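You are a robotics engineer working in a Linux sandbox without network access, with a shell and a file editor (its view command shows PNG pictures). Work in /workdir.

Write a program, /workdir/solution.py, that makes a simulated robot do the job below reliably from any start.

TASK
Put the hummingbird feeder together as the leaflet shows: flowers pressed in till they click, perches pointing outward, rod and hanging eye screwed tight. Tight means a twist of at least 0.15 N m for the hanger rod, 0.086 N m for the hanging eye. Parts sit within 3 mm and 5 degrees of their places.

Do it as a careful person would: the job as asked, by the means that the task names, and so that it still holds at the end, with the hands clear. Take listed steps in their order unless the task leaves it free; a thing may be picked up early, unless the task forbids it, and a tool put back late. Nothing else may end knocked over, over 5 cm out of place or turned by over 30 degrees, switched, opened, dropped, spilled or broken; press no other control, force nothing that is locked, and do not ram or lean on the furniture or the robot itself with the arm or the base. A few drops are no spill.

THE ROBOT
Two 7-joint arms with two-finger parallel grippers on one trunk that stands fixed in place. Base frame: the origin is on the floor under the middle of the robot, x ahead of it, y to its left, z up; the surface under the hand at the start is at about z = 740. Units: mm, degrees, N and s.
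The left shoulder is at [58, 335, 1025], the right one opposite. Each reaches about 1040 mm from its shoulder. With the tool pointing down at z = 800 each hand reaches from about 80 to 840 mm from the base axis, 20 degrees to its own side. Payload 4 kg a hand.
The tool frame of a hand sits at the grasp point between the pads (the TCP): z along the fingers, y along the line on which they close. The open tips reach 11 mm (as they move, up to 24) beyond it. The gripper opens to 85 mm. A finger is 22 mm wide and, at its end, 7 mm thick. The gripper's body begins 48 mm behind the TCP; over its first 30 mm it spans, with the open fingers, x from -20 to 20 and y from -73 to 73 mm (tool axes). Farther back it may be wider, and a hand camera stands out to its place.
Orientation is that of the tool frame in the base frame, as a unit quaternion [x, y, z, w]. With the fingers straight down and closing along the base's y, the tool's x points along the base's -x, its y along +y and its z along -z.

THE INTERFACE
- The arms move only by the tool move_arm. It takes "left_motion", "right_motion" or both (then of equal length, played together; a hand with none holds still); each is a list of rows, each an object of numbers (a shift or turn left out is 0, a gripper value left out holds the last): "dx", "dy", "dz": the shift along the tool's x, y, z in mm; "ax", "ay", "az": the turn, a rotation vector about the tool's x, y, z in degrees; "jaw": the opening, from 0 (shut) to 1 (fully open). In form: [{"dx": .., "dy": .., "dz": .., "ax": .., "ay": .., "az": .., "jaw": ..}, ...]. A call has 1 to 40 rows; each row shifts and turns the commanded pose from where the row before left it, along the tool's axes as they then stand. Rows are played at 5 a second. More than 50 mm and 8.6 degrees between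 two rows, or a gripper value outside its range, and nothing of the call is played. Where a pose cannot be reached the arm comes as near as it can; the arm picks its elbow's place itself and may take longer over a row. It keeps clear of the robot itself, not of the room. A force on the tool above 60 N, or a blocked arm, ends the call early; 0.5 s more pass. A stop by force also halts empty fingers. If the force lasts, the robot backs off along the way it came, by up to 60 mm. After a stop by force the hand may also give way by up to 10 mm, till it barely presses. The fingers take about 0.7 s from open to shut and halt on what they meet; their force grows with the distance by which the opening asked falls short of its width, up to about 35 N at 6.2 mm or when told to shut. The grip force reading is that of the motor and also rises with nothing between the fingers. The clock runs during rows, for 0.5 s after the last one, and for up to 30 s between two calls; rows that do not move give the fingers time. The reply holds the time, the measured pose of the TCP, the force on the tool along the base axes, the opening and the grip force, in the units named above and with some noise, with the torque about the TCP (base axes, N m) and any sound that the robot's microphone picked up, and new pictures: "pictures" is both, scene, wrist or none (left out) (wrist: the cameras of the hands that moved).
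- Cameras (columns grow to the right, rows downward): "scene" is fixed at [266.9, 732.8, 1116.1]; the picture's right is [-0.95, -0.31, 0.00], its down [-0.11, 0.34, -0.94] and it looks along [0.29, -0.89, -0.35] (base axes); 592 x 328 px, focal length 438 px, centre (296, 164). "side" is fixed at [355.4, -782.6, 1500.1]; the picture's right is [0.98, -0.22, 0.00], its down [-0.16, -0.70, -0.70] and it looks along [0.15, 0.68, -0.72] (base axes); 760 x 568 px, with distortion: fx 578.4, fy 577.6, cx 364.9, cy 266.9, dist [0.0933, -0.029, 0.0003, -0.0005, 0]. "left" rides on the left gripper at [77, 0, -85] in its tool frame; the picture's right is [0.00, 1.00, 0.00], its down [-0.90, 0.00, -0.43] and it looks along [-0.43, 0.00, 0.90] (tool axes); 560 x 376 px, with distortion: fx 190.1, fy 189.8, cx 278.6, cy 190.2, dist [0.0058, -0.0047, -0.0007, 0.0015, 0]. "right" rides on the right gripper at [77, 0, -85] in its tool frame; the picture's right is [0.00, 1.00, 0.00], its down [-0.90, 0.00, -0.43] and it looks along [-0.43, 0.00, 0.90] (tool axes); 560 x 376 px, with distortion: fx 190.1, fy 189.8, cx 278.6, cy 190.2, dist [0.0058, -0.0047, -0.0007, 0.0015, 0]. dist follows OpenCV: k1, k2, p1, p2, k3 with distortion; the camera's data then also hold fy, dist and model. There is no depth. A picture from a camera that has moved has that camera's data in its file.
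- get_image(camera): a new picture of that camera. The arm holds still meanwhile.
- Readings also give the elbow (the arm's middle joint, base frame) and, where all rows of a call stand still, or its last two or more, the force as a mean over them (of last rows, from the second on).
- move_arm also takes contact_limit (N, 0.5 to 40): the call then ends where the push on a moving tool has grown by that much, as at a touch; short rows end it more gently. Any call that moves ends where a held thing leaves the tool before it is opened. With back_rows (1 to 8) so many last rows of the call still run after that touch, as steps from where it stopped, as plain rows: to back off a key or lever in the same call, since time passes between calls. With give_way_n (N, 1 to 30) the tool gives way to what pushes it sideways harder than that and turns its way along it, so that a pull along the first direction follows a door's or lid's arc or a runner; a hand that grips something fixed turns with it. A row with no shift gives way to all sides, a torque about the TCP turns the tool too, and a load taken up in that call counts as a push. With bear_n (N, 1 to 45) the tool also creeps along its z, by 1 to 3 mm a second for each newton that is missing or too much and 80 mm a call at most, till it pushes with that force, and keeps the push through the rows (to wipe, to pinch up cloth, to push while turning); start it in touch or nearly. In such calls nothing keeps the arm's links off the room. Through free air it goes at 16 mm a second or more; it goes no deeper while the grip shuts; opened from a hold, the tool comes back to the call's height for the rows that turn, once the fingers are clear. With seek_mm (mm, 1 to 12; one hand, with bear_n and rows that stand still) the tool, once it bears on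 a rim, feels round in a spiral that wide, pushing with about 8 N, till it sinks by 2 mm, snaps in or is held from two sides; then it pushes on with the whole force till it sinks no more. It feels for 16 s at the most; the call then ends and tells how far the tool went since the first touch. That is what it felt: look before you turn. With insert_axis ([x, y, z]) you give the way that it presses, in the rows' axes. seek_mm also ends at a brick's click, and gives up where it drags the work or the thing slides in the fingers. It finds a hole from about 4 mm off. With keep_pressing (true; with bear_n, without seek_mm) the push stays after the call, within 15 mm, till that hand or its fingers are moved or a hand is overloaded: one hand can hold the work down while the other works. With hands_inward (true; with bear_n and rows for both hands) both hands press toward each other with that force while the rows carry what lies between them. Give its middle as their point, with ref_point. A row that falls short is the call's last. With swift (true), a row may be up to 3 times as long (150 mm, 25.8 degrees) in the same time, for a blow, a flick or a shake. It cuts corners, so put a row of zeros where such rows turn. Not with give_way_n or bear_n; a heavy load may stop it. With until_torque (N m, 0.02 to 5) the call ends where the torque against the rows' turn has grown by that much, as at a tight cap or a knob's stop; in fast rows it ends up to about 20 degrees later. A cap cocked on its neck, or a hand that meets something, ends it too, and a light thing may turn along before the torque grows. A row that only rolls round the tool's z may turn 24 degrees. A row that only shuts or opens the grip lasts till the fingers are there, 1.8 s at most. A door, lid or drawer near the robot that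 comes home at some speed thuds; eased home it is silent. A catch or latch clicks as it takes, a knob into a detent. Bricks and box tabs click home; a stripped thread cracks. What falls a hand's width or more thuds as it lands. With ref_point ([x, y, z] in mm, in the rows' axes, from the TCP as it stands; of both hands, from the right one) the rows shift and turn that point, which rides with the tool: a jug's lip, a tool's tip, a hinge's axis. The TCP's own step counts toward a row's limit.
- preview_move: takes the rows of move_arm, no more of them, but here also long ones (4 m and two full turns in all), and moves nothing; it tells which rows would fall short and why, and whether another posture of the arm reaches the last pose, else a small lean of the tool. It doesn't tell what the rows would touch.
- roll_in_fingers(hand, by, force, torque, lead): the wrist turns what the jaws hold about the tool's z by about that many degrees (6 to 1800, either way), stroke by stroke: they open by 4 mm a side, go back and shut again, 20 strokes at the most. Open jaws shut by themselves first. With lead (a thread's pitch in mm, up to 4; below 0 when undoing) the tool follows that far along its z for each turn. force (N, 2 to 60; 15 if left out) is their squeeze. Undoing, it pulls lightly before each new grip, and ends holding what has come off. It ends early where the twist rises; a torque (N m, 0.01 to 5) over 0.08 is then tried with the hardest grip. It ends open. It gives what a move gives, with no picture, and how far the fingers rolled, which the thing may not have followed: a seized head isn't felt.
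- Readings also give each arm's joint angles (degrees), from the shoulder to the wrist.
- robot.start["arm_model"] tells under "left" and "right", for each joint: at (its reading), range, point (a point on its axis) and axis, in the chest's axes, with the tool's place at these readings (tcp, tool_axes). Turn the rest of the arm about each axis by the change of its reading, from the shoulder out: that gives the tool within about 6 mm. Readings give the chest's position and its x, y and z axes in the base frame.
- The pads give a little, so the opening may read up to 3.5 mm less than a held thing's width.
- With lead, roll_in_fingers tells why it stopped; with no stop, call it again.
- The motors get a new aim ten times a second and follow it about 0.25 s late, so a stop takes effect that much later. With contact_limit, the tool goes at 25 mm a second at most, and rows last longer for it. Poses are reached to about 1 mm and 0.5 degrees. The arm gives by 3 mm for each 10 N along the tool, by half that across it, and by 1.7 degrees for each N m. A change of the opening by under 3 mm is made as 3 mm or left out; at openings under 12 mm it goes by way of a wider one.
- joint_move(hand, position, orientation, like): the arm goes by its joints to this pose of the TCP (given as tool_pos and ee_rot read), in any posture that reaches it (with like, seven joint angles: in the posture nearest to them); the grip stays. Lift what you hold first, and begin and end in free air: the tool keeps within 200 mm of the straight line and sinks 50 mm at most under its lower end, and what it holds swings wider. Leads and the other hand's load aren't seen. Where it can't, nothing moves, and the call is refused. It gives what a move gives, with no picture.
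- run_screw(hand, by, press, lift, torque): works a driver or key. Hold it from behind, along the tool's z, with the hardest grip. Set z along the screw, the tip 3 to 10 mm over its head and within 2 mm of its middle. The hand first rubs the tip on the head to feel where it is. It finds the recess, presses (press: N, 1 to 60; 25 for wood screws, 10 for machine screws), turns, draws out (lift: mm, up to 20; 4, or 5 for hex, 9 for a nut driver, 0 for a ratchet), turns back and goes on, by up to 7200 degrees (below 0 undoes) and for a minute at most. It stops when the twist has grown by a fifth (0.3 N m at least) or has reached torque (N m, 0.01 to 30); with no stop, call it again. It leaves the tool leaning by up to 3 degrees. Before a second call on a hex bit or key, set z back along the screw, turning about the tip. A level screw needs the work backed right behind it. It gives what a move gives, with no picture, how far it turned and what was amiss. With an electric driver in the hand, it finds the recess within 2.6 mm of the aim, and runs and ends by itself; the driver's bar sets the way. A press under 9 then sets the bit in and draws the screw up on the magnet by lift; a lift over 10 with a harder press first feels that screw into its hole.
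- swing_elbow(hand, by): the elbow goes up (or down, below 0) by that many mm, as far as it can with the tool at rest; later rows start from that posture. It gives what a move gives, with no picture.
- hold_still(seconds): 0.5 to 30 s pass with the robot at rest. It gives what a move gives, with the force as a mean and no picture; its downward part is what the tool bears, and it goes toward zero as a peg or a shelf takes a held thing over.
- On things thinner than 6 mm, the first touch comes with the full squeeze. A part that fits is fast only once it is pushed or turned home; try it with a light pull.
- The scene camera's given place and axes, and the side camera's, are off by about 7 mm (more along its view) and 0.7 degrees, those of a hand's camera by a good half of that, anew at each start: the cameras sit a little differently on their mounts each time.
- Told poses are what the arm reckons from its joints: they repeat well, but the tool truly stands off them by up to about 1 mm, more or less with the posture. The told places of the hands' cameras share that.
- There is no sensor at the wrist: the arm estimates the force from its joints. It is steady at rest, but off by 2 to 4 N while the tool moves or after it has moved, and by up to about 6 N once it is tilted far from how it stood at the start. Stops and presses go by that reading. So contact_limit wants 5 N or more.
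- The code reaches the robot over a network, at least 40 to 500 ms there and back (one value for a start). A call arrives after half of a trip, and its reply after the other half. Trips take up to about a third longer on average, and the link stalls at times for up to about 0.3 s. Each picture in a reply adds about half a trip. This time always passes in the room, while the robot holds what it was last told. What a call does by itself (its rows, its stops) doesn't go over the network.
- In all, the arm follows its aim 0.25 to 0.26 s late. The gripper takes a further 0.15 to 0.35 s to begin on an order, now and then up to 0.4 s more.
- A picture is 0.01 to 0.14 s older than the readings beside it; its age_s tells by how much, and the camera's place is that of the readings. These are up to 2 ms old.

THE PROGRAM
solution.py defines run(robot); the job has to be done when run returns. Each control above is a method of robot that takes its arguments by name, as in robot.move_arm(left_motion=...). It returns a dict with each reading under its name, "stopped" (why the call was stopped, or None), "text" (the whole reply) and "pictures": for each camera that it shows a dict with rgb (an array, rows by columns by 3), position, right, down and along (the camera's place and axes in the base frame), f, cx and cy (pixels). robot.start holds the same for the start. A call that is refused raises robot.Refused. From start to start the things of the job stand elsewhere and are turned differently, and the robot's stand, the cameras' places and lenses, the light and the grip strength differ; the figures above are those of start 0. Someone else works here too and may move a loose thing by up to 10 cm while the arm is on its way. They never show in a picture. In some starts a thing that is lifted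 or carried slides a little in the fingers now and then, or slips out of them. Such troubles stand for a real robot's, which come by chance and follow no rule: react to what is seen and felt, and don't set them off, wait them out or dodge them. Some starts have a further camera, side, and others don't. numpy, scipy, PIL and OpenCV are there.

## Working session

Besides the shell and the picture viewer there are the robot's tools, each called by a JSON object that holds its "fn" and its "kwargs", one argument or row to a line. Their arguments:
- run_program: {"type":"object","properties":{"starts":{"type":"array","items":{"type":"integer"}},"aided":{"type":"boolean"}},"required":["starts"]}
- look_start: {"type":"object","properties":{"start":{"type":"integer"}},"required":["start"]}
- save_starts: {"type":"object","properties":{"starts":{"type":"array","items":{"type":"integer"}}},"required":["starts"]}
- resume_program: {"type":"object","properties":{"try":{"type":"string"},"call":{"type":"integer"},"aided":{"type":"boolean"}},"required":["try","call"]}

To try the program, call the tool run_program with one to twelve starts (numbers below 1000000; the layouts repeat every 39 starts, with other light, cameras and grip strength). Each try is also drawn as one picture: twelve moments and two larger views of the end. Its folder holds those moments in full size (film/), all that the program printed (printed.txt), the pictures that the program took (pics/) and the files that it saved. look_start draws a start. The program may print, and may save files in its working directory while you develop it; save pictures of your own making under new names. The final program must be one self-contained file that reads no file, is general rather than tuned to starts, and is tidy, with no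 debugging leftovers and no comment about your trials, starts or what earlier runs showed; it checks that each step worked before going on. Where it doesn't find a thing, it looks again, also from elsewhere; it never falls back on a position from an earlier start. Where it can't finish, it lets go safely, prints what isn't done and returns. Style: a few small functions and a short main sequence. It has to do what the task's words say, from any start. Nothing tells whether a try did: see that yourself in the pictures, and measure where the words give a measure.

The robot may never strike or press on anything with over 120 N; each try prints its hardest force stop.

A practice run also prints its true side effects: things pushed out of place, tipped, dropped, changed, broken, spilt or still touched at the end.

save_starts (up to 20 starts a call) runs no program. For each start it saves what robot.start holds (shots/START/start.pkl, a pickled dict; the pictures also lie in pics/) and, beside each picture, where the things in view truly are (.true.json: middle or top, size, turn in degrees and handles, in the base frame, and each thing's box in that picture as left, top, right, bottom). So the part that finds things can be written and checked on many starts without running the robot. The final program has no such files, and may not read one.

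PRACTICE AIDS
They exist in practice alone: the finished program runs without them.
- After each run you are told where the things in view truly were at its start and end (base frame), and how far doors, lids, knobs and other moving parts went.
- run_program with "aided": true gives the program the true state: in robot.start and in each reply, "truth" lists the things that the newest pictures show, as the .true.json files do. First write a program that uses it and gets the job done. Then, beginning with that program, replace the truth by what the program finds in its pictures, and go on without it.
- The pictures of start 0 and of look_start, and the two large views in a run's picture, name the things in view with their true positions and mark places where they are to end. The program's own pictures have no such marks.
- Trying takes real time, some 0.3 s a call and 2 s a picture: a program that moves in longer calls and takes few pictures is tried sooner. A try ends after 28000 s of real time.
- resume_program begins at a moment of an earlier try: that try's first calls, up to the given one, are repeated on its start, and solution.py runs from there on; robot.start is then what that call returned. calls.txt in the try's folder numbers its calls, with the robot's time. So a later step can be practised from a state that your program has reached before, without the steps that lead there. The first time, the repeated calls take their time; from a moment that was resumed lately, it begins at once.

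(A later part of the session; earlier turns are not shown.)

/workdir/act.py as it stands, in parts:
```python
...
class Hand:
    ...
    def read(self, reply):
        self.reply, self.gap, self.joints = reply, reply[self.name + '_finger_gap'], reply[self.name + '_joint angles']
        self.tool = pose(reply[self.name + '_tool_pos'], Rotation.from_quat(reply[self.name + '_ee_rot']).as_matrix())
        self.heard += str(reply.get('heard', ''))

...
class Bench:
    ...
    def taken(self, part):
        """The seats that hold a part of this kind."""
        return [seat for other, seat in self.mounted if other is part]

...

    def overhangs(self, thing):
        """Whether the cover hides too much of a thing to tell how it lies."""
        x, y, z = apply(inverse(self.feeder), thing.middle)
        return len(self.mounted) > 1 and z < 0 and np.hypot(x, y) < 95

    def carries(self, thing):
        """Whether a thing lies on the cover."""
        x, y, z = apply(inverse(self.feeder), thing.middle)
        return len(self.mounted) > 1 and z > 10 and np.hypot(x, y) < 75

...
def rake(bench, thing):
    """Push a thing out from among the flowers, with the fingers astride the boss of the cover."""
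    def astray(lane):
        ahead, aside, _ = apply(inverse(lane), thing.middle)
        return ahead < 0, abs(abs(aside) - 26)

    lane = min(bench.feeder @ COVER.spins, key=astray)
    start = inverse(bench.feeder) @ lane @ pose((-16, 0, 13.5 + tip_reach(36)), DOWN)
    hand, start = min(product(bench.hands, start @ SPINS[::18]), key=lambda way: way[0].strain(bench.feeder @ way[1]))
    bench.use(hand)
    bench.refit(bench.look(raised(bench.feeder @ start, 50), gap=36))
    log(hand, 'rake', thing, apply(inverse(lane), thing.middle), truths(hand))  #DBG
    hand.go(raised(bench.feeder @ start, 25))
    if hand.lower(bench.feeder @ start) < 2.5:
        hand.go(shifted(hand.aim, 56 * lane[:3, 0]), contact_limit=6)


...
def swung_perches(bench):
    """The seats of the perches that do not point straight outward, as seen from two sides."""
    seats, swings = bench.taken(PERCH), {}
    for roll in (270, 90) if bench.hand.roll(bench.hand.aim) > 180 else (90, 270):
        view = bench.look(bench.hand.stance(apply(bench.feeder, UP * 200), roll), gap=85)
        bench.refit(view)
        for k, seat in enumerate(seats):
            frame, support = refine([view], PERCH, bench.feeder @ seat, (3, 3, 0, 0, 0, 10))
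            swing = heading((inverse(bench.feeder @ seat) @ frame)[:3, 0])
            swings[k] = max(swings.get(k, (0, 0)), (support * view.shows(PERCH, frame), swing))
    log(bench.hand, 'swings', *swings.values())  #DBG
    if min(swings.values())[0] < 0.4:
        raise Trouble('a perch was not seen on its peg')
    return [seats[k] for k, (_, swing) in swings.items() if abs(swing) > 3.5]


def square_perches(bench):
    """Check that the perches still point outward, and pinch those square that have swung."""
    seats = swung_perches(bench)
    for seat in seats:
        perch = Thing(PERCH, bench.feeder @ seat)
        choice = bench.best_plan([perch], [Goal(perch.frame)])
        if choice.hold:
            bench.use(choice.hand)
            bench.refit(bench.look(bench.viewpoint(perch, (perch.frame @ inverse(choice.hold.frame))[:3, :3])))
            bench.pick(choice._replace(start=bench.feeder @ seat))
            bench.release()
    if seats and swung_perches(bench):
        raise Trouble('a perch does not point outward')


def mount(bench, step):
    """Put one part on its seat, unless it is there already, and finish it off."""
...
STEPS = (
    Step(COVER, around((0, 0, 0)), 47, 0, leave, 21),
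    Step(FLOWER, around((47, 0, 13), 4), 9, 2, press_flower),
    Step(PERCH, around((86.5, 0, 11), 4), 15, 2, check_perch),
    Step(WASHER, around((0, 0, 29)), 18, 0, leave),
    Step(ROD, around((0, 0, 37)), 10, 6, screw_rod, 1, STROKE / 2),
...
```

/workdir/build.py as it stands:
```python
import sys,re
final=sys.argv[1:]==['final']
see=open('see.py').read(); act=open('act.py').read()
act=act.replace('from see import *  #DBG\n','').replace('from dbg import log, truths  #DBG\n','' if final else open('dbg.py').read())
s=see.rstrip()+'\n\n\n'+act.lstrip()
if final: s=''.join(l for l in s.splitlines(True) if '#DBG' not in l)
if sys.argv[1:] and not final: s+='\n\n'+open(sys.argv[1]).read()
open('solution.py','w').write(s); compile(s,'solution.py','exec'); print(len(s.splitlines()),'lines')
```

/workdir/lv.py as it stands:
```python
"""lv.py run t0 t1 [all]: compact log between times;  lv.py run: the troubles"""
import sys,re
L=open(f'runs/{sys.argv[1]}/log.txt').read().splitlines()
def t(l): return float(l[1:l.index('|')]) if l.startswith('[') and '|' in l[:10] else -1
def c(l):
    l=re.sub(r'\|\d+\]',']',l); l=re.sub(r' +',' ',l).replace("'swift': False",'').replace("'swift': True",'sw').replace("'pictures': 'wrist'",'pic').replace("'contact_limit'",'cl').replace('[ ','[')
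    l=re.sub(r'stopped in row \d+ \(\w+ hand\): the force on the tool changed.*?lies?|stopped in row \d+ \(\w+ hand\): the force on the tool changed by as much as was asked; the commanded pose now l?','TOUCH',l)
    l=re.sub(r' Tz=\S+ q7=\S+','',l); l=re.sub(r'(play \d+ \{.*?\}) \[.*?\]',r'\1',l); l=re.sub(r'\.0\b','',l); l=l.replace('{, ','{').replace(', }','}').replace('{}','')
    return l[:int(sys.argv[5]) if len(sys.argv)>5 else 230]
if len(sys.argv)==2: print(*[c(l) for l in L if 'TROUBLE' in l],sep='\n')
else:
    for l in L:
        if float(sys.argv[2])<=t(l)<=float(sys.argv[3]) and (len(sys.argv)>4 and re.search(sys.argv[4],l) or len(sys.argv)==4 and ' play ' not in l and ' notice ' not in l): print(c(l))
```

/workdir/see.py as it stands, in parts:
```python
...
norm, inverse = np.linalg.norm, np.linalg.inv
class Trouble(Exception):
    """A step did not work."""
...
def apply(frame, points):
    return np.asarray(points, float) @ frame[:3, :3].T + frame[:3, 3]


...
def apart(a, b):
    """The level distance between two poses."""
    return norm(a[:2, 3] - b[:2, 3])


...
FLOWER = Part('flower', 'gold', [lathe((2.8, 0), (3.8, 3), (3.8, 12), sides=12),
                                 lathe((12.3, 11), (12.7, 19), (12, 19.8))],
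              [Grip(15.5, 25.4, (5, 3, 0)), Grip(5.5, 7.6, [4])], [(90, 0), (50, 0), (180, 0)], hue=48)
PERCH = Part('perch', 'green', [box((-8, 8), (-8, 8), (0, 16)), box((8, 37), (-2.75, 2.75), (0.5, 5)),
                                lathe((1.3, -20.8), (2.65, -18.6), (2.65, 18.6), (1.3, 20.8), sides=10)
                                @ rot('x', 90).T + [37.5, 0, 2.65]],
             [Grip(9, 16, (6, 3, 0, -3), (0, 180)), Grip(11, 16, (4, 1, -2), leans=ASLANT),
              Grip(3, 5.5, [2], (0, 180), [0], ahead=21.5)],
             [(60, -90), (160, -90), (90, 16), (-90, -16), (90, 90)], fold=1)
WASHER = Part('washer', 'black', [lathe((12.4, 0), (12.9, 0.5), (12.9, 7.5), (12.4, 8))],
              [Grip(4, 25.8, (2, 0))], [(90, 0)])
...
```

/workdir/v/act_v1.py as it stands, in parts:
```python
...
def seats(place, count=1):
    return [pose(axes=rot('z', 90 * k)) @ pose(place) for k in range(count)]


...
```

```bash
cd /workdir; python lv.py 043_start6 0 2000 'plan|rake|make way|TROUBLE|find feeder|move feeder|refit|landed|inserted|TOUCH' 250 | sed 's/leaflet.*//'
```

```text
[450.3] r find feeder cover[550.2 20.2 769. ] y-110 t0 s0.65 cover[550.2 19.8 769. ] y-110 t0 s1.00
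[450.3] r plan None
[514] r find feeder cover[549.9 20.4 768.5] y70 t0 s0.61 cover[550.2 20.2 769. ] y-110 t0 s1.00
[514] r plan None
[547.6] l refit [-0.2 0.67 0. 0. 0. 0.02] 1.00 [550.55 20.33] -110.03 TRUE cover [550, 21, 783] y70 t0 perch [1, 0, 0, 1] 
[547.6] l rake washer[539.6 46.1 783.8] y-3 t21 s0.45 [18.62 -22.06 18.56] TRUE cover [550, 21, 783] y70 t0 perch [1, 0, 0, 1] 
[554.2] l TROUBLE found no way to take the washer 
[560.2] l find feeder cover[549.5 20.4 769. ] y-110 t0 s0.63 cover[550.6 20.3 769. ] y-110 t0 s1.00
[560.2] l plan cost 14.5 left washer[498.7 62.3 779.8] y3 t0 s0.73 w25.8 hc2.3 lean 10 roll 277 -> [549. 20. 798.] t0 seat MID [499. 62. 784.] TRUTH [([498, 63, 784], -95, 180)]
[568] l plan cost 12.5 left washer[498.9 62.4 779.8] y0 t0 s0.75 w25.8 hc4.9 lean 10 roll 285 -> [549. 20. 798.] t0 seat MID [499. 62. 784.] TRUTH [([498, 63, 784], -95, 180)]
[577.9] l refit [0.15 0.82 0. 0. 0. -0.17] 0.97 [550.2 20.02] -109.84 TRUE cover [550, 21, 783] y70 t0 perch [1, 0, 0, 0] 
[588.6] l landed washer[550.2 20. 798. ] y160 t0 s0.04 [0. 0. 0. 0. 0. 0.] [[0.75; 0.00]; [1.00; 0.00]]
[588.6] l TROUBLE dropped 
[593.8] l find feeder cover[549.9 20.5 768.5] y70 t0 s0.65 cover[550.2 20. 769. ] y-110 t0 s1.00
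[593.8] l plan None
[661.5] r find feeder cover[550. 20.4 769. ] y-110 t0 s0.64 cover[549.9 20.5 769. ] y-110 t0 s1.00
[661.5] r plan None
[694.1] r refit [-0.21 -1.21 0. 0. 0. 0.13] 1.00 [548.89 20.99] -109.78 TRUE cover [550, 21, 783] y70 t0 perch [1, 0, 0, 0] 
[694.1] r rake washer[571.1 43.2 779.8] y5 t0 s0.47 [12.14 28.64 14.8 ] TRUE cover [550, 21, 783] y70 t0 perch [1, 0, 0, 0] 
[700.6] r TROUBLE found no way to take the washer 
[706.6] r find feeder cover[549.1 20.9 768.5] y70 t0 s0.64 cover[548.9 21. 769. ] y-110 t0 s1.00
[706.6] r plan None
[744.8] r find feeder cover[549.6 20.1 769. ] y-110 t0 s0.63 cover[549.1 20.9 769. ] y-110 t0 s1.00
[744.8] r plan None
[744.8] r make way [] bowl[549.6 20.1 740. ] y-110 t0 s1.00
[744.8] r move feeder cost 2.7 left feeder[549.6 20.1 740. ] y-110 t0 s1.00 w6 hc0 lean 0 roll 103 -> [400. 170. 740.] t0 ground
[757.5] l refit [0.27 0.21 0. 0. 0. 0.03] 1.00 [549.66 19.79] -109.81 TRUE cover [550, 21, 783] y70 t0 perch [1, 0, 0, 0] 
[772.7] l find feeder cover[401.2 169.7 769. ] y-100 t0 s0.64 cover[400. 170. 769.] y-100 t0 s1.00
[772.7] l TROUBLE found no way to take the washer 
[779.2] l find feeder cover[400.7 169.8 769. ] y-100 t0 s0.57 cover[401.2 169.7 769. ] y-100 t0 s1.00
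[779.2] l plan cost 14.6 left washer[429. 207.9 779.8] y-1 t0 s0.65 w25.8 hc2.3 lean 10 roll 187 -> [401. 170. 798.] t0 seat MID [429. 208. 784.] TRUTH [([429, 209, 784], 133, 180)]
[786.5] l plan cost 13.9 left washer[429.9 207.6 779.8] y-1 t0 s0.67 w25.8 hc2.3 lean 10 roll 186 -> [401. 170. 798.] t0 seat MID [430. 208. 784.] TRUTH [([429, 209, 784], 133, 180)]
[796.6] l refit [-3.41 -23.64 0. 0. 0. 4.98] 0.10 [378.04 177.23] -94.95 TRUE cover [355, 186, 783] y56 t0 perch [-7, -3, -6, 0] 
[796.6] l TROUBLE the feeder is not where it stood 
[806.5] l find feeder cover[355.8 185.2 768.5] y56 t0 s0.71 cover[400.7 169.8 769. ] y-100 t0 s1.00
[806.5] l plan cost 6.6 left washer[477.4 224. 740. ] y-1 t0 s0.93 w25.8 hc1 lean 10 roll 192 -> [356. 185. 798.] t0 seat MID [477. 224. 744.] TRUTH [([477, 225, 744], 53, 180)]
[812.5] l plan cost 5.7 left washer[478.3 224.1 740. ] y-1 t0 s0.92 w25.8 hc1 lean 10 roll 192 -> [356. 185. 798.] t0 seat MID [478. 224. 744.] TRUTH [([477, 225, 744], 53, 180)]
[821.4] l refit [-0.43 0.24 0. 0. 0. -0.11] 1.00 [356.23 185.42] -123.96 TRUE cover [355, 186, 783] y56 t0 perch [13, -3, -6, 0] 
[831.2] l landed washer[356.2 185.4 798. ] y106 t0 s0.04 [0. 0. 0. 0. 0. 0.] [[0.77; 0.00]; [1.00; 0.00]]
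[831.2] l TROUBLE dropped 
[837.2] l find feeder cover[355.4 185.6 768.5] y56 t0 s0.69 cover[356.2 185.4 769. ] y-124 t0 s1.00
[837.2] l plan None
[904.5] r find feeder cover[354.3 186.9 769. ] y-124 t0 s0.58 cover[355.4 185.6 769. ] y-124 t0 s1.00
[904.5] r plan None
[938.4] r refit [0.22 1.15 0. 0. 0. 0.45] 1.00 [355.14 186.04] -123.97 TRUE cover [355, 186, 783] y56 t0 perch [13, -3, -6, 0] 
[938.4] r rake washer[356.8 224.4 779.8] y-0 t0 s0.68 [19.11 -32.36 14.8 ] TRUE cover [355, 186, 783] y56 t0 perch [13, -3, -6, 0] 
[945] r TROUBLE found no way to take the washer 
[950.9] r find feeder cover[354.9 186.1 769. ] y-124 t0 s0.70 cover[355.1 186. 769. ] y-124 t0 s1.00
[950.9] r plan cost 11.8 right washer[357. 238.3 779.8] y0 t0 s0.64 w25.8 hc0 lean 0 roll 103 -> [355. 186. 798.] t0 seat MID [357. 238. 784.] TRUTH [([357, 239, 784], -80, 0)]
[960] r plan cost 10.4 right washer[356.4 239. 779.8] y-1 t0 s0.72 w25.8 hc0 lean 0 roll 104 -> [355. 186. 798.] t0 seat MID [356. 239. 784.] TRUTH [([357, 239, 784], -80, 0)]
[969.4] r refit [0.03 -0.6 0. 0. 0. 0.08] 1.00 [354.35 186.46] -123.96 TRUE cover [355, 186, 783] y56 t0 perch [13, -3, -6, 0] 
[979.9] r landed washer[355.9 186.2 798. ] y56 t0 s0.74 [0.67 -1.41 0. 0. 0. 0.33] [[0.76; 0.80]; [0.99; 0.62]]
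```

View /workdir/runs/043_start6/film.png

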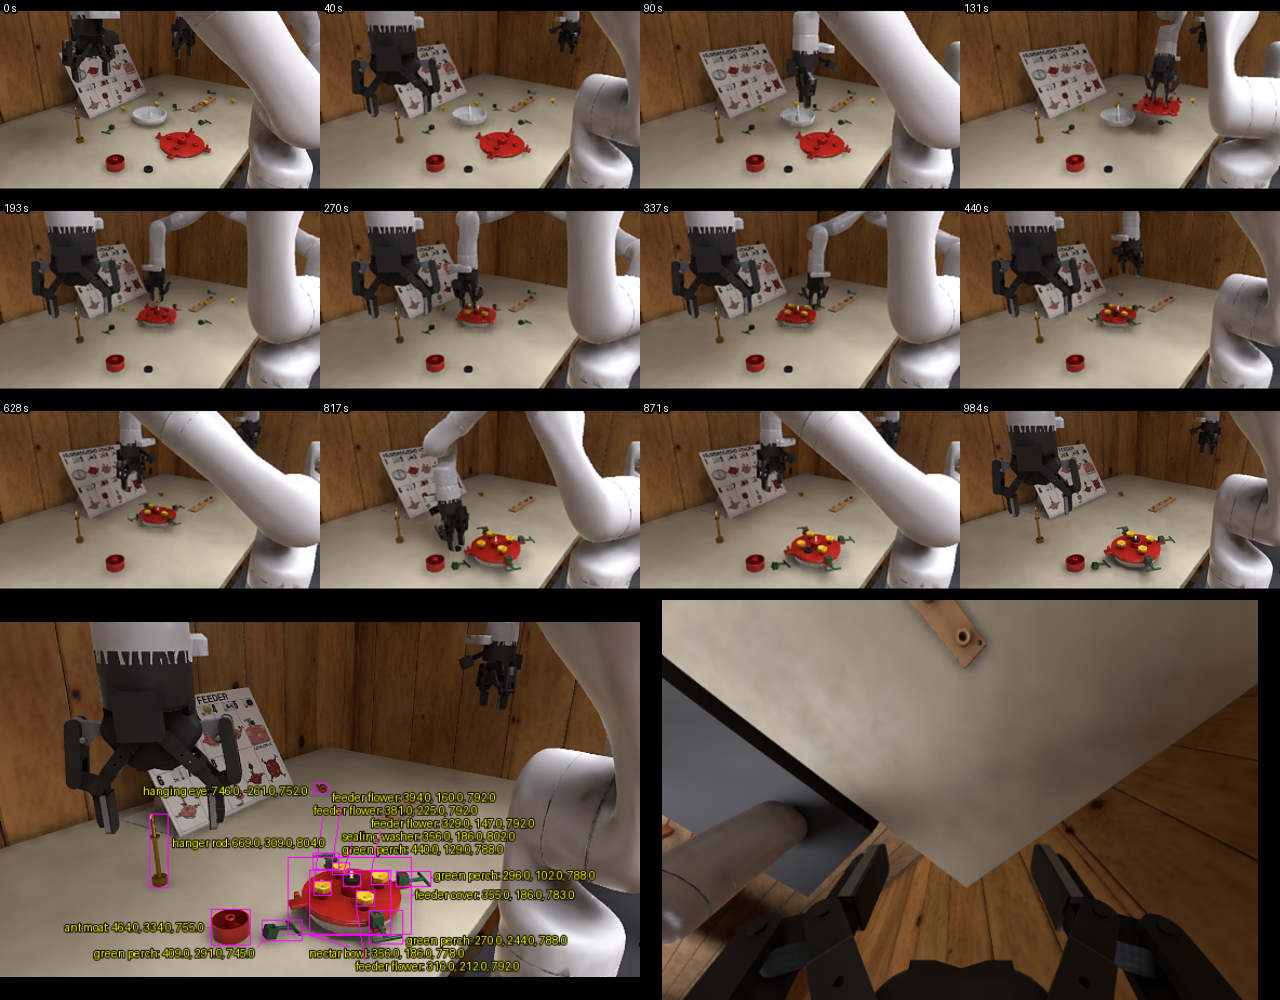

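```bash
cd /workdir && grep -l "not seen on its peg" runs/*/printed.txt | head; grep -h " swings " runs/0[23]*/log.txt | python -c "
import sys,re,numpy as np
v=[min(float(a) for a,b in re.findall(r'\[(\S+); (\S+)\]',l)) for l in sys.stdin]
print(len(v),np.sort(v)[:12])"; cat runs/0[23]*/printed.txt | grep "Trying again" | sort | uniq -c | sort -rn | head -20
```

```text
runs/028_start40/printed.txt
83 [0.   0.   0.   0.44 0.64 0.67 0.67 0.7  0.74 0.77 0.77 0.79]
    160 Trying again: a part slipped out of the fingers.
     71 Trying again: found no way to take the flower.
     29 Trying again: a pose was out of reach.
     28 Trying again: found no way to take the perch.
     19 Trying again: the fingers missed the flower.
     15 Trying again: found no way to take the eye.
      9 Trying again: it found no way there; nothing moved.
      6 Trying again: a perch does not point outward.
      5 Trying again: the fingers missed the bowl.
      5 Trying again: stopped in row 4 (left hand): the force on the tool passed its limit at 68 N (the readings are from after the stop); the commanded pose is now the measured one.
      4 Trying again: the fingers missed the perch.
      4 Trying again: the feeder is not where it stood.
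      3 Trying again: the washer did not go in.
      3 Trying again: the flower did not go in.
      3 Trying again: the fingers missed the cover.
      3 Trying again: found no way to take the rod.
      2 Trying again: the rod did not go in.
      2 Trying again: stopped in row 3 (left hand): the force on the tool passed its limit at 77 N (the readings are from after the stop); the commanded pose is now the measured one.
      2 Trying again: a perch was not seen on its peg.
      2 Trying again: a flower did not click.
```

```bash
cd /workdir && python - <<'E'
s=open('act.py').read()
old=s[s.index("    def overhangs(self, thing):"):s.index("    def carries(self, thing):")]
new='''    def overhangs(self, thing):
        """Whether the cover hides too much of a thing to tell how it lies, or a flower would catch it as it rises."""
        x, y, z = apply(inverse(self.feeder), thing.middle)
        flower = min((apart(self.feeder @ seat, thing.frame) for seat in self.taken(FLOWER)), default=np.inf)
        return len(self.mounted) > 1 and z < 0 and np.hypot(x, y) < 95 or thing.part is WASHER and flower < 25.5

'''
s=s.replace(old,new)
s=s.replace('''    if min(swings.values())[0] < 0.4:
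        raise Trouble('a perch was not seen on its peg')
''','''    if min(swings.values())[0] < 0.4:
        bare = [seats[k] for k, (seen, _) in swings.items() if seen < 0.15]
        bench.mounted = [(part, seat) for part, seat in bench.mounted if not any(seat is peg for peg in bare)]
        raise Trouble('a perch was not seen on its peg')
''')
s=s.replace('''    """Check that the perches still point outward, and pinch those square that have swung."""
''','''    """Check that the perches still point outward; put back any that came off, and pinch square those that swung."""
    while len(bench.taken(PERCH)) < 4:
        mount(bench, next(step for step in STEPS if step.part is PERCH))
''')
s=s.replace("56 * lane[:3, 0]","58 * lane[:3, 0]")
open('act.py','w').write(s)
E
python build.py final && awk 'length>120' solution.py | head; python -m pyflakes solution.py 2>&1 | head; grep -n "DBG\|log(" solution.py; cp solution.py v/final_v9.py; cp see.py v/see_v9.py; cp act.py v/act_v9.py
```

```text
1549 lines
python3.13: No module named pyflakes
245:        tint = np.log(seen / seen[:, 1:2])
```

{"fn": "run_program", "kwargs": {
  "starts": [212,213,214,215,216,217,218,219,220,221,222,223],
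  "aided": false
}}

```text
start 212: the program ran to its end; ended at 837 s after 382 calls; force stops 0; side effects: none; picture: runs/044_start212/film.png
truly, at the start (base frame, mm): nectar bowl middle [549.0, 27.0, 778.0], turned -174.0 degrees; feeder cover middle [565.0, 240.0, 754.0], turned 0.0 degrees; green perch middle [703.0, -52.0, 748.0], turned 168.0 degrees; green perch middle [596.0, -393.0, 748.0], turned 113.0 degrees; green perch middle [270.0, -240.0, 748.0], turned 100.0 degrees; green perch middle [718.0, -127.0, 748.0], turned 148.0 degrees; sealing washer middle [409.0, 257.0, 744.0], turned -126.0 degrees; ant moat middle [839.0, 241.0, 755.0], turned 71.0 degrees; feeder flower middle [640.0, -102.0, 750.0], turned -2.0 degrees; feeder flower middle [574.0, -98.0, 750.0], turned 108.0 degrees; feeder flower middle [441.0, -11.0, 750.0], turned -179.0 degrees; feeder flower middle [631.0, -149.0, 750.0], turned -52.0 degrees; hanger rod middle [771.0, 255.0, 804.0], turned -109.0 degrees; hanging eye middle [319.0, -124.0, 752.0], turned 62.0 degrees; feeder leaflet middle [899.0, -76.0, 873.0], turned -84.0 degrees
truly, at the end (base frame, mm): nectar bowl middle [336.0, 109.0, 778.0], turned 128.0 degrees; feeder cover middle [336.0, 109.0, 783.0], turned -114.0 degrees; green perch middle [239.0, 72.0, 788.0], turned -158.0 degrees; green perch middle [299.0, 205.0, 788.0], turned 111.0 degrees; green perch middle [373.0, 12.0, 788.0], turned -68.0 degrees; green perch middle [432.0, 146.0, 788.0], turned 23.0 degrees; sealing washer middle [336.0, 109.0, 802.0], turned 143.0 degrees; ant moat middle [335.0, 109.0, 911.0], turned -108.0 degrees; feeder flower middle [319.0, 153.0, 792.0], turned -9.0 degrees; feeder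 flower middle [292.0, 92.0, 792.0], turned 72.0 degrees; feeder flower middle [352.0, 65.0, 792.0], turned 39.0 degrees; feeder flower middle [380.0, 125.0, 792.0], turned -83.0 degrees; hanger rod middle [336.0, 109.0, 870.0], turned -116.0 degrees; hanging eye middle [336.0, 108.0, 947.0], turned 81.0 degrees
The feeder is put together.

start 213: the program ran to its end; ended at 1240 s after 429 calls; force stops 0; side effects: none; picture: runs/044_start213/film.png
truly, at the start (base frame, mm): nectar bowl middle [456.0, -105.0, 778.0], turned 147.0 degrees; feeder cover middle [672.0, 165.0, 754.0], turned -14.0 degrees; green perch middle [493.0, -493.0, 748.0], turned -117.0 degrees; green perch middle [644.0, -264.0, 748.0], turned 148.0 degrees; green perch middle [634.0, -532.0, 748.0], turned 34.0 degrees; green perch middle [649.0, -443.0, 748.0], turned -16.0 degrees; sealing washer middle [662.0, 350.0, 744.0], turned 153.0 degrees; ant moat middle [743.0, 342.0, 755.0], turned 59.0 degrees; feeder flower middle [551.0, -281.0, 756.0], turned -159.0 degrees; feeder flower middle [635.0, -334.0, 750.0], turned 115.0 degrees; feeder flower middle [691.0, -328.0, 750.0], turned -51.0 degrees; feeder flower middle [567.0, -473.0, 750.0], turned 50.0 degrees; hanger rod middle [587.0, 352.0, 804.0], turned -57.0 degrees; hanging eye middle [672.0, -80.0, 752.0], turned 109.0 degrees
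truly, at the end (base frame, mm): nectar bowl middle [487.0, 125.0, 778.0], turned 53.0 degrees; feeder cover middle [488.0, 125.0, 783.0], turned -152.0 degrees; green perch middle [389.0, 154.0, 788.0], turned 165.0 degrees; green perch middle [517.0, 224.0, 788.0], turned 75.0 degrees; green perch middle [587.0, 96.0, 788.0], turned -14.0 degrees; green perch middle [459.0, 26.0, 788.0], turned -104.0 degrees; sealing washer middle [488.0, 125.0, 802.0], turned 38.0 degrees; ant moat middle [488.0, 125.0, 911.0], turned -26.0 degrees; feeder flower middle [474.0, 80.0, 792.0], turned 147.0 degrees; feeder flower middle [443.0, 138.0, 792.0], turned 49.0 degrees; feeder flower middle [533.0, 111.0, 792.0], turned -95.0 degrees; feeder flower middle [501.0, 170.0, 792.0], turned -21.0 degrees; hanger rod middle [487.0, 125.0, 870.0], turned -101.0 degrees; hanging eye middle [488.0, 125.0, 947.0], turned -110.0 degrees
Trying again: a part slipped out of the fingers.
Trying again: a part slipped out of the fingers.
Trying again: the fingers missed the flower.
Trying again: found no way to take the flower.
The feeder is put together.

start 214: the program ran to its end; ended at 1048 s after 403 calls; force stops 0; side effects: none; picture: runs/044_start214/film.png
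truly, at the start (base frame, mm): nectar bowl middle [719.0, -110.0, 778.0], turned -88.0 degrees; feeder cover middle [699.0, 198.0, 754.0], turned 94.0 degrees; green perch middle [501.0, -61.0, 748.0], turned -168.0 degrees; green perch middle [490.0, -154.0, 748.0], turned 88.0 degrees; green perch middle [730.0, -250.0, 748.0], turned -22.0 degrees; green perch middle [589.0, -524.0, 748.0], turned 139.0 degrees; sealing washer middle [464.0, 182.0, 744.0], turned -119.0 degrees; ant moat middle [678.0, 350.0, 755.0], turned 162.0 degrees; feeder flower middle [811.0, -347.0, 750.0], turned -178.0 degrees; feeder flower middle [501.0, -216.0, 750.0], turned 13.0 degrees; feeder flower middle [396.0, -212.0, 750.0], turned -173.0 degrees; feeder flower middle [495.0, -363.0, 750.0], turned 49.0 degrees; hanger rod middle [845.0, 322.0, 804.0], turned -63.0 degrees; hanging eye middle [640.0, -287.0, 752.0], turned 154.0 degrees
truly, at the end (base frame, mm): nectar bowl middle [443.0, -118.0, 778.0], turned 157.0 degrees; feeder cover middle [443.0, -117.0, 783.0], turned -58.0 degrees; green perch middle [466.0, -17.0, 788.0], turned 80.0 degrees; green perch middle [544.0, -140.0, 788.0], turned -11.0 degrees; green perch middle [342.0, -94.0, 788.0], turned 169.0 degrees; green perch middle [419.0, -217.0, 788.0], turned -104.0 degrees; sealing washer middle [444.0, -117.0, 802.0], turned 106.0 degrees; ant moat middle [443.0, -117.0, 911.0], turned 138.0 degrees; feeder flower middle [432.0, -163.0, 792.0], turned 77.0 degrees; feeder flower middle [397.0, -106.0, 792.0], turned -103.0 degrees; feeder flower middle [454.0, -72.0, 792.0], turned 122.0 degrees; feeder flower middle [489.0, -128.0, 792.0], turned -30.0 degrees; hanger rod middle [443.0, -118.0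, 870.0], turned 115.0 degrees; hanging eye middle [443.0, -118.0, 947.0], turned 52.0 degrees
Trying again: found no way to take the washer.
The feeder is put together.

start 215: the program ran to its end; ended at 860 s after 381 calls; force stops 0; side effects: none; picture: runs/044_start215/film.png
truly, at the start (base frame, mm): nectar bowl middle [621.0, 31.0, 778.0], turned -168.0 degrees; feeder cover middle [381.0, 234.0, 754.0], turned -106.0 degrees; green perch middle [653.0, -528.0, 748.0], turned -56.0 degrees; green perch middle [333.0, -79.0, 748.0], turned 5.0 degrees; green perch middle [663.0, -360.0, 748.0], turned -29.0 degrees; green perch middle [680.0, -208.0, 748.0], turned -62.0 degrees; sealing washer middle [801.0, 283.0, 744.0], turned -84.0 degrees; ant moat middle [558.0, 394.0, 755.0], turned 29.0 degrees; feeder flower middle [454.0, 46.0, 750.0], turned -55.0 degrees; feeder flower middle [423.0, -265.0, 750.0], turned 54.0 degrees; feeder flower middle [491.0, -79.0, 750.0], turned 25.0 degrees; feeder flower middle [394.0, -93.0, 750.0], turned 66.0 degrees; hanger rod middle [653.0, 357.0, 804.0], turned -100.0 degrees; hanging eye middle [596.0, -219.0, 752.0], turned 118.0 degrees
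truly, at the end (base frame, mm): nectar bowl middle [568.0, 11.0, 778.0], turned 79.0 degrees; feeder cover middle [568.0, 11.0, 783.0], turned 115.0 degrees; green perch middle [534.0, -86.0, 788.0], turned -107.0 degrees; green perch middle [602.0, 109.0, 788.0], turned 73.0 degrees; green perch middle [664.0, -24.0, 788.0], turned -20.0 degrees; green perch middle [470.0, 45.0, 788.0], turned 164.0 degrees; sealing washer middle [568.0, 12.0, 802.0], turned 138.0 degrees; ant moat middle [568.0, 11.0, 911.0], turned -55.0 degrees; feeder flower middle [524.0, 27.0, 792.0], turned -162.0 degrees; feeder flower middle [584.0, 55.0, 792.0], turned 12.0 degrees; feeder flower middle [612.0, -5.0, 792.0], turned -59.0 degrees; feeder flower middle [552.0, -33.0, 792.0], turned -3.0 degrees; hanger rod middle [568.0, 11.0, 870.0], turned 71.0 degrees; hanging eye middle [569.0, 11.0, 947.0], turned 170.0 degrees
The feeder is put together.

start 216: the program ran to its end; ended at 975 s after 397 calls; force stops 0; side effects: none; picture: runs/044_start216/film.png
truly, at the start (base frame, mm): nectar bowl middle [450.0, -61.0, 778.0], turned -160.0 degrees; feeder cover middle [458.0, 153.0, 754.0], turned 2.0 degrees; green perch middle [428.0, -203.0, 748.0], turned -109.0 degrees; green perch middle [778.0, -139.0, 748.0], turned 11.0 degrees; green perch middle [634.0, -322.0, 748.0], turned 33.0 degrees; green perch middle [776.0, -483.0, 748.0], turned 16.0 degrees; sealing washer middle [742.0, 99.0, 744.0], turned -169.0 degrees; ant moat middle [673.0, 301.0, 755.0], turned -93.0 degrees; feeder flower middle [742.0, -329.0, 750.0], turned 162.0 degrees; feeder flower middle [486.0, -353.0, 750.0], turned -89.0 degrees; feeder flower middle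 [678.0, -522.0, 750.0], turned 70.0 degrees; feeder flower middle [808.0, -319.0, 750.0], turned 152.0 degrees; hanger rod middle [695.0, 235.0, 804.0], turned -127.0 degrees; hanging eye middle [744.0, -212.0, 752.0], turned -154.0 degrees
truly, at the end (base frame, mm): nectar bowl middle [540.0, -56.0, 778.0], turned 96.0 degrees; feeder cover middle [540.0, -57.0, 783.0], turned -141.0 degrees; green perch middle [438.0, -46.0, 788.0], turned 177.0 degrees; green perch middle [529.0, -159.0, 788.0], turned -94.0 degrees; green perch middle [643.0, -67.0, 788.0], turned -4.0 degrees; green perch middle [551.0, 46.0, 788.0], turned 87.0 degrees; sealing washer middle [540.0, -56.0, 802.0], turned 48.0 degrees; ant moat middle [541.0, -57.0, 911.0], turned -170.0 degrees; feeder flower middle [535.0, -103.0, 792.0], turned 81.0 degrees; feeder flower middle [545.0, -10.0, 792.0], turned -156.0 degrees; feeder flower middle [493.0, -51.0, 792.0], turned -47.0 degrees; feeder flower middle [587.0, -62.0, 792.0], turned 129.0 degrees; hanger rod middle [540.0, -56.0, 870.0], turned -154.0 degrees; hanging eye middle [541.0, -57.0, 947.0], turned 164.0 degrees
Trying again: the fingers missed the bowl.
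Trying again: a part slipped out of the fingers.
Trying again: a part slipped out of the fingers.
The feeder is put together.

start 217: the program ran to its end; ended at 1110 s after 403 calls; force stops 0; side effects: none; picture: runs/044_start217/film.png
truly, at the start (base frame, mm): nectar bowl middle [553.0, -42.0, 778.0], turned 138.0 degrees; feeder cover middle [600.0, 278.0, 754.0], turned -78.0 degrees; green perch middle [438.0, -230.0, 748.0], turned 140.0 degrees; green perch middle [623.0, -201.0, 748.0], turned 82.0 degrees; green perch middle [715.0, -288.0, 748.0], turned -49.0 degrees; green perch middle [391.0, -323.0, 748.0], turned 7.0 degrees; sealing washer middle [384.0, 264.0, 744.0], turned -17.0 degrees; ant moat middle [429.0, 120.0, 755.0], turned -127.0 degrees; feeder flower middle [733.0, -348.0, 750.0], turned -179.0 degrees; feeder flower middle [699.0, -428.0, 750.0], turned 52.0 degrees; feeder flower middle [373.0, -221.0, 750.0], turned -6.0 degrees; feeder flower middle [865.0, -187.0, 750.0], turned -179.0 degrees; hanger rod middle [703.0, 403.0, 804.0], turned -109.0 degrees; hanging eye middle [623.0, -317.0, 752.0], turned 167.0 degrees
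truly, at the end (base frame, mm): nectar bowl middle [559.0, -15.0, 778.0], turned -128.0 degrees; feeder cover middle [559.0, -16.0, 783.0], turned -29.0 degrees; green perch middle [588.0, -115.0, 788.0], turned -73.0 degrees; green perch middle [460.0, -44.0, 788.0], turned -164.0 degrees; green perch middle [658.0, 13.0, 788.0], turned 16.0 degrees; green perch middle [530.0, 83.0, 788.0], turned 106.0 degrees; sealing washer middle [559.0, -15.0, 802.0], turned 33.0 degrees; ant moat middle [560.0, -16.0, 911.0], turned -170.0 degrees; feeder flower middle [604.0, -3.0, 792.0], turned -63.0 degrees; feeder flower middle [514.0, -29.0, 792.0], turned -172.0 degrees; feeder flower middle [572.0, -61.0, 792.0], turned 99.0 degrees; feeder flower middle [546.0, 29.0, 792.0], turned -130.0 degrees; hanger rod middle [559.0, -15.0, 870.0], turned 76.0 degrees; hanging eye middle [559.0, -15.0, 947.0], turned -12.0 degrees
Trying again: a part slipped out of the fingers.
The feeder is put together.

start 218: the program ran to its end; ended at 850 s after 372 calls; force stops 0; side effects: none; picture: runs/044_start218/film.png
truly, at the start (base frame, mm): nectar bowl middle [559.0, 49.0, 778.0], turned -179.0 degrees; feeder cover middle [348.0, 149.0, 754.0], turned 105.0 degrees; green perch middle [788.0, -297.0, 748.0], turned 71.0 degrees; green perch middle [575.0, -293.0, 748.0], turned 148.0 degrees; green perch middle [407.0, -229.0, 748.0], turned 154.0 degrees; green perch middle [684.0, -202.0, 748.0], turned 167.0 degrees; sealing washer middle [616.0, 314.0, 744.0], turned 164.0 degrees; ant moat middle [589.0, 460.0, 755.0], turned -85.0 degrees; feeder flower middle [574.0, -397.0, 750.0], turned -67.0 degrees; feeder flower middle [680.0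, 171.0, 750.0], turned 50.0 degrees; feeder flower middle [344.0, -349.0, 750.0], turned -176.0 degrees; feeder flower middle [666.0, -382.0, 750.0], turned 94.0 degrees; hanger rod middle [696.0, 441.0, 804.0], turned -112.0 degrees; hanging eye middle [609.0, -173.0, 752.0], turned -27.0 degrees; feeder leaflet middle [862.0, 88.0, 873.0], turned -83.0 degrees
truly, at the end (base frame, mm): nectar bowl middle [545.0, 35.0, 778.0], turned 46.0 degrees; feeder cover middle [545.0, 35.0, 783.0], turned 28.0 degrees; green perch middle [517.0, -64.0, 788.0], turned -103.0 degrees; green perch middle [644.0, 6.0, 788.0], turned -13.0 degrees; green perch middle [446.0, 63.0, 788.0], turned 166.0 degrees; green perch middle [574.0, 134.0, 788.0], turned 77.0 degrees; sealing washer middle [545.0, 35.0, 802.0], turned 4.0 degrees; ant moat middle [544.0, 34.0, 911.0], turned 179.0 degrees; feeder flower middle [590.0, 21.0, 792.0], turned -149.0 degrees; feeder flower middle [500.0, 48.0, 792.0], turned -98.0 degrees; feeder flower middle [559.0, 80.0, 792.0], turned 98.0 degrees; feeder flower middle [532.0, -10.0, 792.0], turned 48.0 degrees; hanger rod middle [545.0, 35.0, 870.0], turned -118.0 degrees; hanging eye middle [545.0, 34.0, 947.0], turned 60.0 degrees
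Trying again: the fingers missed the cover.
The feeder is put together.

start 219: the program ran to its end; ended at 1055 s after 402 calls; force stops 0; side effects: none; picture: runs/044_start219/film.png
truly, at the start (base frame, mm): nectar bowl middle [507.0, -100.0, 778.0], turned -2.0 degrees; feeder cover middle [368.0, 185.0, 754.0], turned 5.0 degrees; green perch middle [636.0, -258.0, 748.0], turned -66.0 degrees; green perch middle [558.0, -220.0, 748.0], turned 162.0 degrees; green perch middle [582.0, -363.0, 748.0], turned -46.0 degrees; green perch middle [582.0, -620.0, 748.0], turned 90.0 degrees; sealing washer middle [707.0, -36.0, 744.0], turned 23.0 degrees; ant moat middle [533.0, 248.0, 755.0], turned 19.0 degrees; feeder flower middle [638.0, -84.0, 750.0], turned -14.0 degrees; feeder flower middle [356.0, -369.0, 750.0], turned 146.0 degrees; feeder flower middle [716.0, -214.0, 750.0], turned 4.0 degrees; feeder flower middle [624.0, -476.0, 750.0], turned -11.0 degrees; hanger rod middle [600.0, 222.0, 804.0], turned -103.0 degrees; hanging eye middle [450.0, -398.0, 748.0], turned -54.0 degrees
truly, at the end (base frame, mm): nectar bowl middle [478.0, -66.0, 778.0], turned -67.0 degrees; feeder cover middle [478.0, -66.0, 783.0], turned -79.0 degrees; green perch middle [420.0, -151.0, 788.0], turned -122.0 degrees; green perch middle [563.0, -123.0, 788.0], turned -32.0 degrees; green perch middle [392.0, -8.0, 788.0], turned 147.0 degrees; green perch middle [535.0, 20.0, 788.0], turned 57.0 degrees; sealing washer middle [478.0, -66.0, 802.0], turned -20.0 degrees; ant moat middle [479.0, -65.0, 911.0], turned -46.0 degrees; feeder flower middle [504.0, -27.0, 792.0], turned -59.0 degrees; feeder flower middle [439.0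, -39.0, 792.0], turned 89.0 degrees; feeder flower middle [451.0, -105.0, 792.0], turned -37.0 degrees; feeder flower middle [517.0, -92.0, 792.0], turned -66.0 degrees; hanger rod middle [478.0, -66.0, 870.0], turned -46.0 degrees; hanging eye middle [479.0, -66.0, 947.0], turned 159.0 degrees
Trying again: a part slipped out of the fingers.
Trying again: the fingers missed the perch.
The feeder is put together.

start 220: the program ran to its end; ended at 1048 s after 412 calls; force stops 0; side effects: none; picture: runs/044_start220/film.png
truly, at the start (base frame, mm): nectar bowl middle [620.0, -52.0, 778.0], turned 178.0 degrees; feeder cover middle [469.0, 143.0, 754.0], turned -34.0 degrees; green perch middle [633.0, 74.0, 748.0], turned -75.0 degrees; green perch middle [475.0, -72.0, 748.0], turned 119.0 degrees; green perch middle [791.0, -298.0, 748.0], turned -76.0 degrees; green perch middle [668.0, -447.0, 748.0], turned 19.0 degrees; sealing washer middle [656.0, 152.0, 744.0], turned -179.0 degrees; ant moat middle [575.0, 309.0, 755.0], turned -130.0 degrees; feeder flower middle [773.0, -228.0, 750.0], turned 70.0 degrees; feeder flower middle [664.0, -365.0, 750.0], turned 134.0 degrees; feeder flower middle [443.0, -423.0, 750.0], turned -89.0 degrees; feeder flower middle [615.0, -518.0, 750.0], turned 158.0 degrees; hanger rod middle [689.0, 331.0, 804.0], turned -85.0 degrees; hanging eye middle [650.0, -206.0, 752.0], turned 169.0 degrees
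truly, at the end (base frame, mm): nectar bowl middle [381.0, -191.0, 778.0], turned 56.0 degrees; feeder cover middle [381.0, -190.0, 783.0], turned -178.0 degrees; green perch middle [451.0, -114.0, 788.0], turned 48.0 degrees; green perch middle [456.0, -260.0, 788.0], turned -43.0 degrees; green perch middle [311.0, -265.0, 788.0], turned -133.0 degrees; green perch middle [305.0, -121.0, 788.0], turned 140.0 degrees; sealing washer middle [382.0, -190.0, 802.0], turned 9.0 degrees; ant moat middle [381.0, -191.0, 911.0], turned 147.0 degrees; feeder flower middle [413.0, -156.0, 792.0], turned 92.0 degrees; feeder flower middle [349.0, -225.0, 792.0], turned 96.0 degrees; feeder flower middle [346.0, -158.0, 792.0], turned 160.0 degrees; feeder flower middle [416.0, -222.0, 792.0], turned 79.0 degrees; hanger rod middle [381.0, -191.0, 870.0], turned -83.0 degrees; hanging eye middle [382.0, -191.0, 947.0], turned 144.0 degrees
Trying again: the fingers missed the cover.
Trying again: a perch does not point outward.
The feeder is put together.

start 221: the program ran to its end; ended at 993 s after 389 calls; force stops 0; side effects: none; picture: runs/044_start221/film.png
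truly, at the start (base frame, mm): nectar bowl middle [559.0, -52.0, 778.0], turned 174.0 degrees; feeder cover middle [487.0, 180.0, 754.0], turned -34.0 degrees; green perch middle [344.0, -455.0, 748.0], turned 77.0 degrees; green perch middle [665.0, -259.0, 748.0], turned -112.0 degrees; green perch middle [588.0, -357.0, 748.0], turned -38.0 degrees; green perch middle [779.0, -452.0, 748.0], turned 71.0 degrees; sealing washer middle [759.0, 413.0, 744.0], turned 80.0 degrees; ant moat middle [846.0, 180.0, 755.0], turned 107.0 degrees; feeder flower middle [576.0, -237.0, 750.0], turned 171.0 degrees; feeder flower middle [401.0, -75.0, 750.0], turned -134.0 degrees; feeder flower middle [395.0, -137.0, 750.0], turned -120.0 degrees; feeder flower middle [489.0, -166.0, 750.0], turned -18.0 degrees; hanger rod middle [776.0, 288.0, 804.0], turned -80.0 degrees; hanging eye middle [605.0, -517.0, 752.0], turned 159.0 degrees
truly, at the end (base frame, mm): nectar bowl middle [582.0, -18.0, 778.0], turned 67.0 degrees; feeder cover middle [582.0, -17.0, 783.0], turned -162.0 degrees; green perch middle [675.0, -63.0, 788.0], turned -23.0 degrees; green perch middle [490.0, 28.0, 788.0], turned 157.0 degrees; green perch middle [537.0, -110.0, 788.0], turned -114.0 degrees; green perch middle [628.0, 75.0, 788.0], turned 67.0 degrees; sealing washer middle [582.0, -17.0, 802.0], turned -69.0 degrees; ant moat middle [582.0, -18.0, 911.0], turned 118.0 degrees; feeder flower middle [624.0, -39.0, 792.0], turned 72.0 degrees; feeder flower middle [540.0, 4.0, 792.0], turned 103.0 degrees; feeder flower middle [561.0, -59.0, 792.0], turned 160.0 degrees; feeder flower middle [603.0, 24.0, 792.0], turned -104.0 degrees; hanger rod middle [582.0, -18.0, 870.0], turned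 -132.0 degrees; hanging eye middle [582.0, -18.0, 947.0], turned 169.0 degrees
Trying again: a part slipped out of the fingers.
The feeder is put together.

start 222: the program ran to its end; ended at 864 s after 361 calls; force stops 0; side effects: none; picture: runs/044_start222/film.png
truly, at the start (base frame, mm): nectar bowl middle [629.0, 8.0, 778.0], turned 116.0 degrees; feeder cover middle [435.0, 247.0, 754.0], turned 64.0 degrees; green perch middle [715.0, -268.0, 748.0], turned 86.0 degrees; green perch middle [563.0, -439.0, 748.0], turned -18.0 degrees; green perch middle [665.0, -138.0, 748.0], turned 33.0 degrees; green perch middle [663.0, -402.0, 748.0], turned -78.0 degrees; sealing washer middle [635.0, 330.0, 744.0], turned -159.0 degrees; ant moat middle [612.0, 481.0, 755.0], turned 110.0 degrees; feeder flower middle [497.0, -33.0, 750.0], turned -101.0 degrees; feeder flower middle [694.0, -343.0, 750.0], turned -160.0 degrees; feeder flower middle [362.0, -120.0, 750.0], turned -107.0 degrees; feeder flower middle [294.0, -187.0, 750.0], turned -139.0 degrees; hanger rod middle [638.0, 390.0, 804.0], turned -57.0 degrees; hanging eye middle [432.0, -3.0, 752.0], turned 74.0 degrees
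truly, at the end (base frame, mm): nectar bowl middle [340.0, 157.0, 778.0], turned 29.0 degrees; feeder cover middle [341.0, 157.0, 783.0], turned -44.0 degrees; green perch middle [338.0, 260.0, 788.0], turned 92.0 degrees; green perch middle [344.0, 54.0, 788.0], turned -88.0 degrees; green perch middle [444.0, 160.0, 788.0], turned 3.0 degrees; green perch middle [238.0, 154.0, 788.0], turned -177.0 degrees; sealing washer middle [341.0, 157.0, 802.0], turned 54.0 degrees; ant moat middle [340.0, 157.0, 911.0], turned 11.0 degrees; feeder flower middle [294.0, 156.0, 792.0], turned 148.0 degrees; feeder flower middle [388.0, 158.0, 792.0], turned 150.0 degrees; feeder flower middle [339.0, 204.0, 792.0], turned 172.0 degrees; feeder flower middle [342.0, 110.0, 792.0], turned 125.0 degrees; hanger rod middle [340.0, 157.0, 870.0], turned -69.0 degrees; hanging eye middle [340.0, 157.0, 947.0], turned -10.0 degrees
The feeder is put together.

start 223: the program ran to its end; ended at 872 s after 384 calls; force stops 0; side effects: none; picture: runs/044_start223/film.png
truly, at the start (base frame, mm): nectar bowl middle [642.0, -164.0, 778.0], turned -14.0 degrees; feeder cover middle [453.0, 97.0, 754.0], turned -12.0 degrees; green perch middle [497.0, -78.0, 748.0], turned 159.0 degrees; green perch middle [613.0, -354.0, 748.0], turned -167.0 degrees; green perch middle [539.0, -608.0, 748.0], turned -12.0 degrees; green perch middle [671.0, -500.0, 748.0], turned 71.0 degrees; sealing washer middle [518.0, 249.0, 744.0], turned -169.0 degrees; ant moat middle [716.0, 258.0, 755.0], turned 55.0 degrees; feeder flower middle [355.0, -354.0, 750.0], turned 117.0 degrees; feeder flower middle [427.0, -426.0, 750.0], turned 104.0 degrees; feeder flower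 middle [372.0, -528.0, 750.0], turned -78.0 degrees; feeder flower middle [446.0, -165.0, 750.0], turned -69.0 degrees; hanger rod middle [737.0, 158.0, 804.0], turned -97.0 degrees; hanging eye middle [708.0, -423.0, 752.0], turned -17.0 degrees
truly, at the end (base frame, mm): nectar bowl middle [362.0, -55.0, 778.0], turned -121.0 degrees; feeder cover middle [363.0, -56.0, 783.0], turned -144.0 degrees; green perch middle [465.0, -71.0, 788.0], turned -6.0 degrees; green perch middle [261.0, -41.0, 788.0], turned 175.0 degrees; green perch middle [378.0, 46.0, 788.0], turned 84.0 degrees; green perch middle [348.0, -158.0, 788.0], turned -96.0 degrees; sealing washer middle [363.0, -55.0, 802.0], turned 3.0 degrees; ant moat middle [363.0, -56.0, 911.0], turned -123.0 degrees; feeder flower middle [370.0, -9.0, 792.0], turned 2.0 degrees; feeder flower middle [409.0, -63.0, 792.0], turned 86.0 degrees; feeder flower middle [316.0, -48.0, 792.0], turned -133.0 degrees; feeder flower middle [355.0, -102.0, 792.0], turned -177.0 degrees; hanger rod middle [362.0, -55.0, 870.0], turned -162.0 degrees; hanging eye middle [362.0, -56.0, 947.0], turned 65.0 degrees
Trying again: a part slipped out of the fingers.
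Trying again: a part slipped out of the fingers.
The feeder is put together.
```

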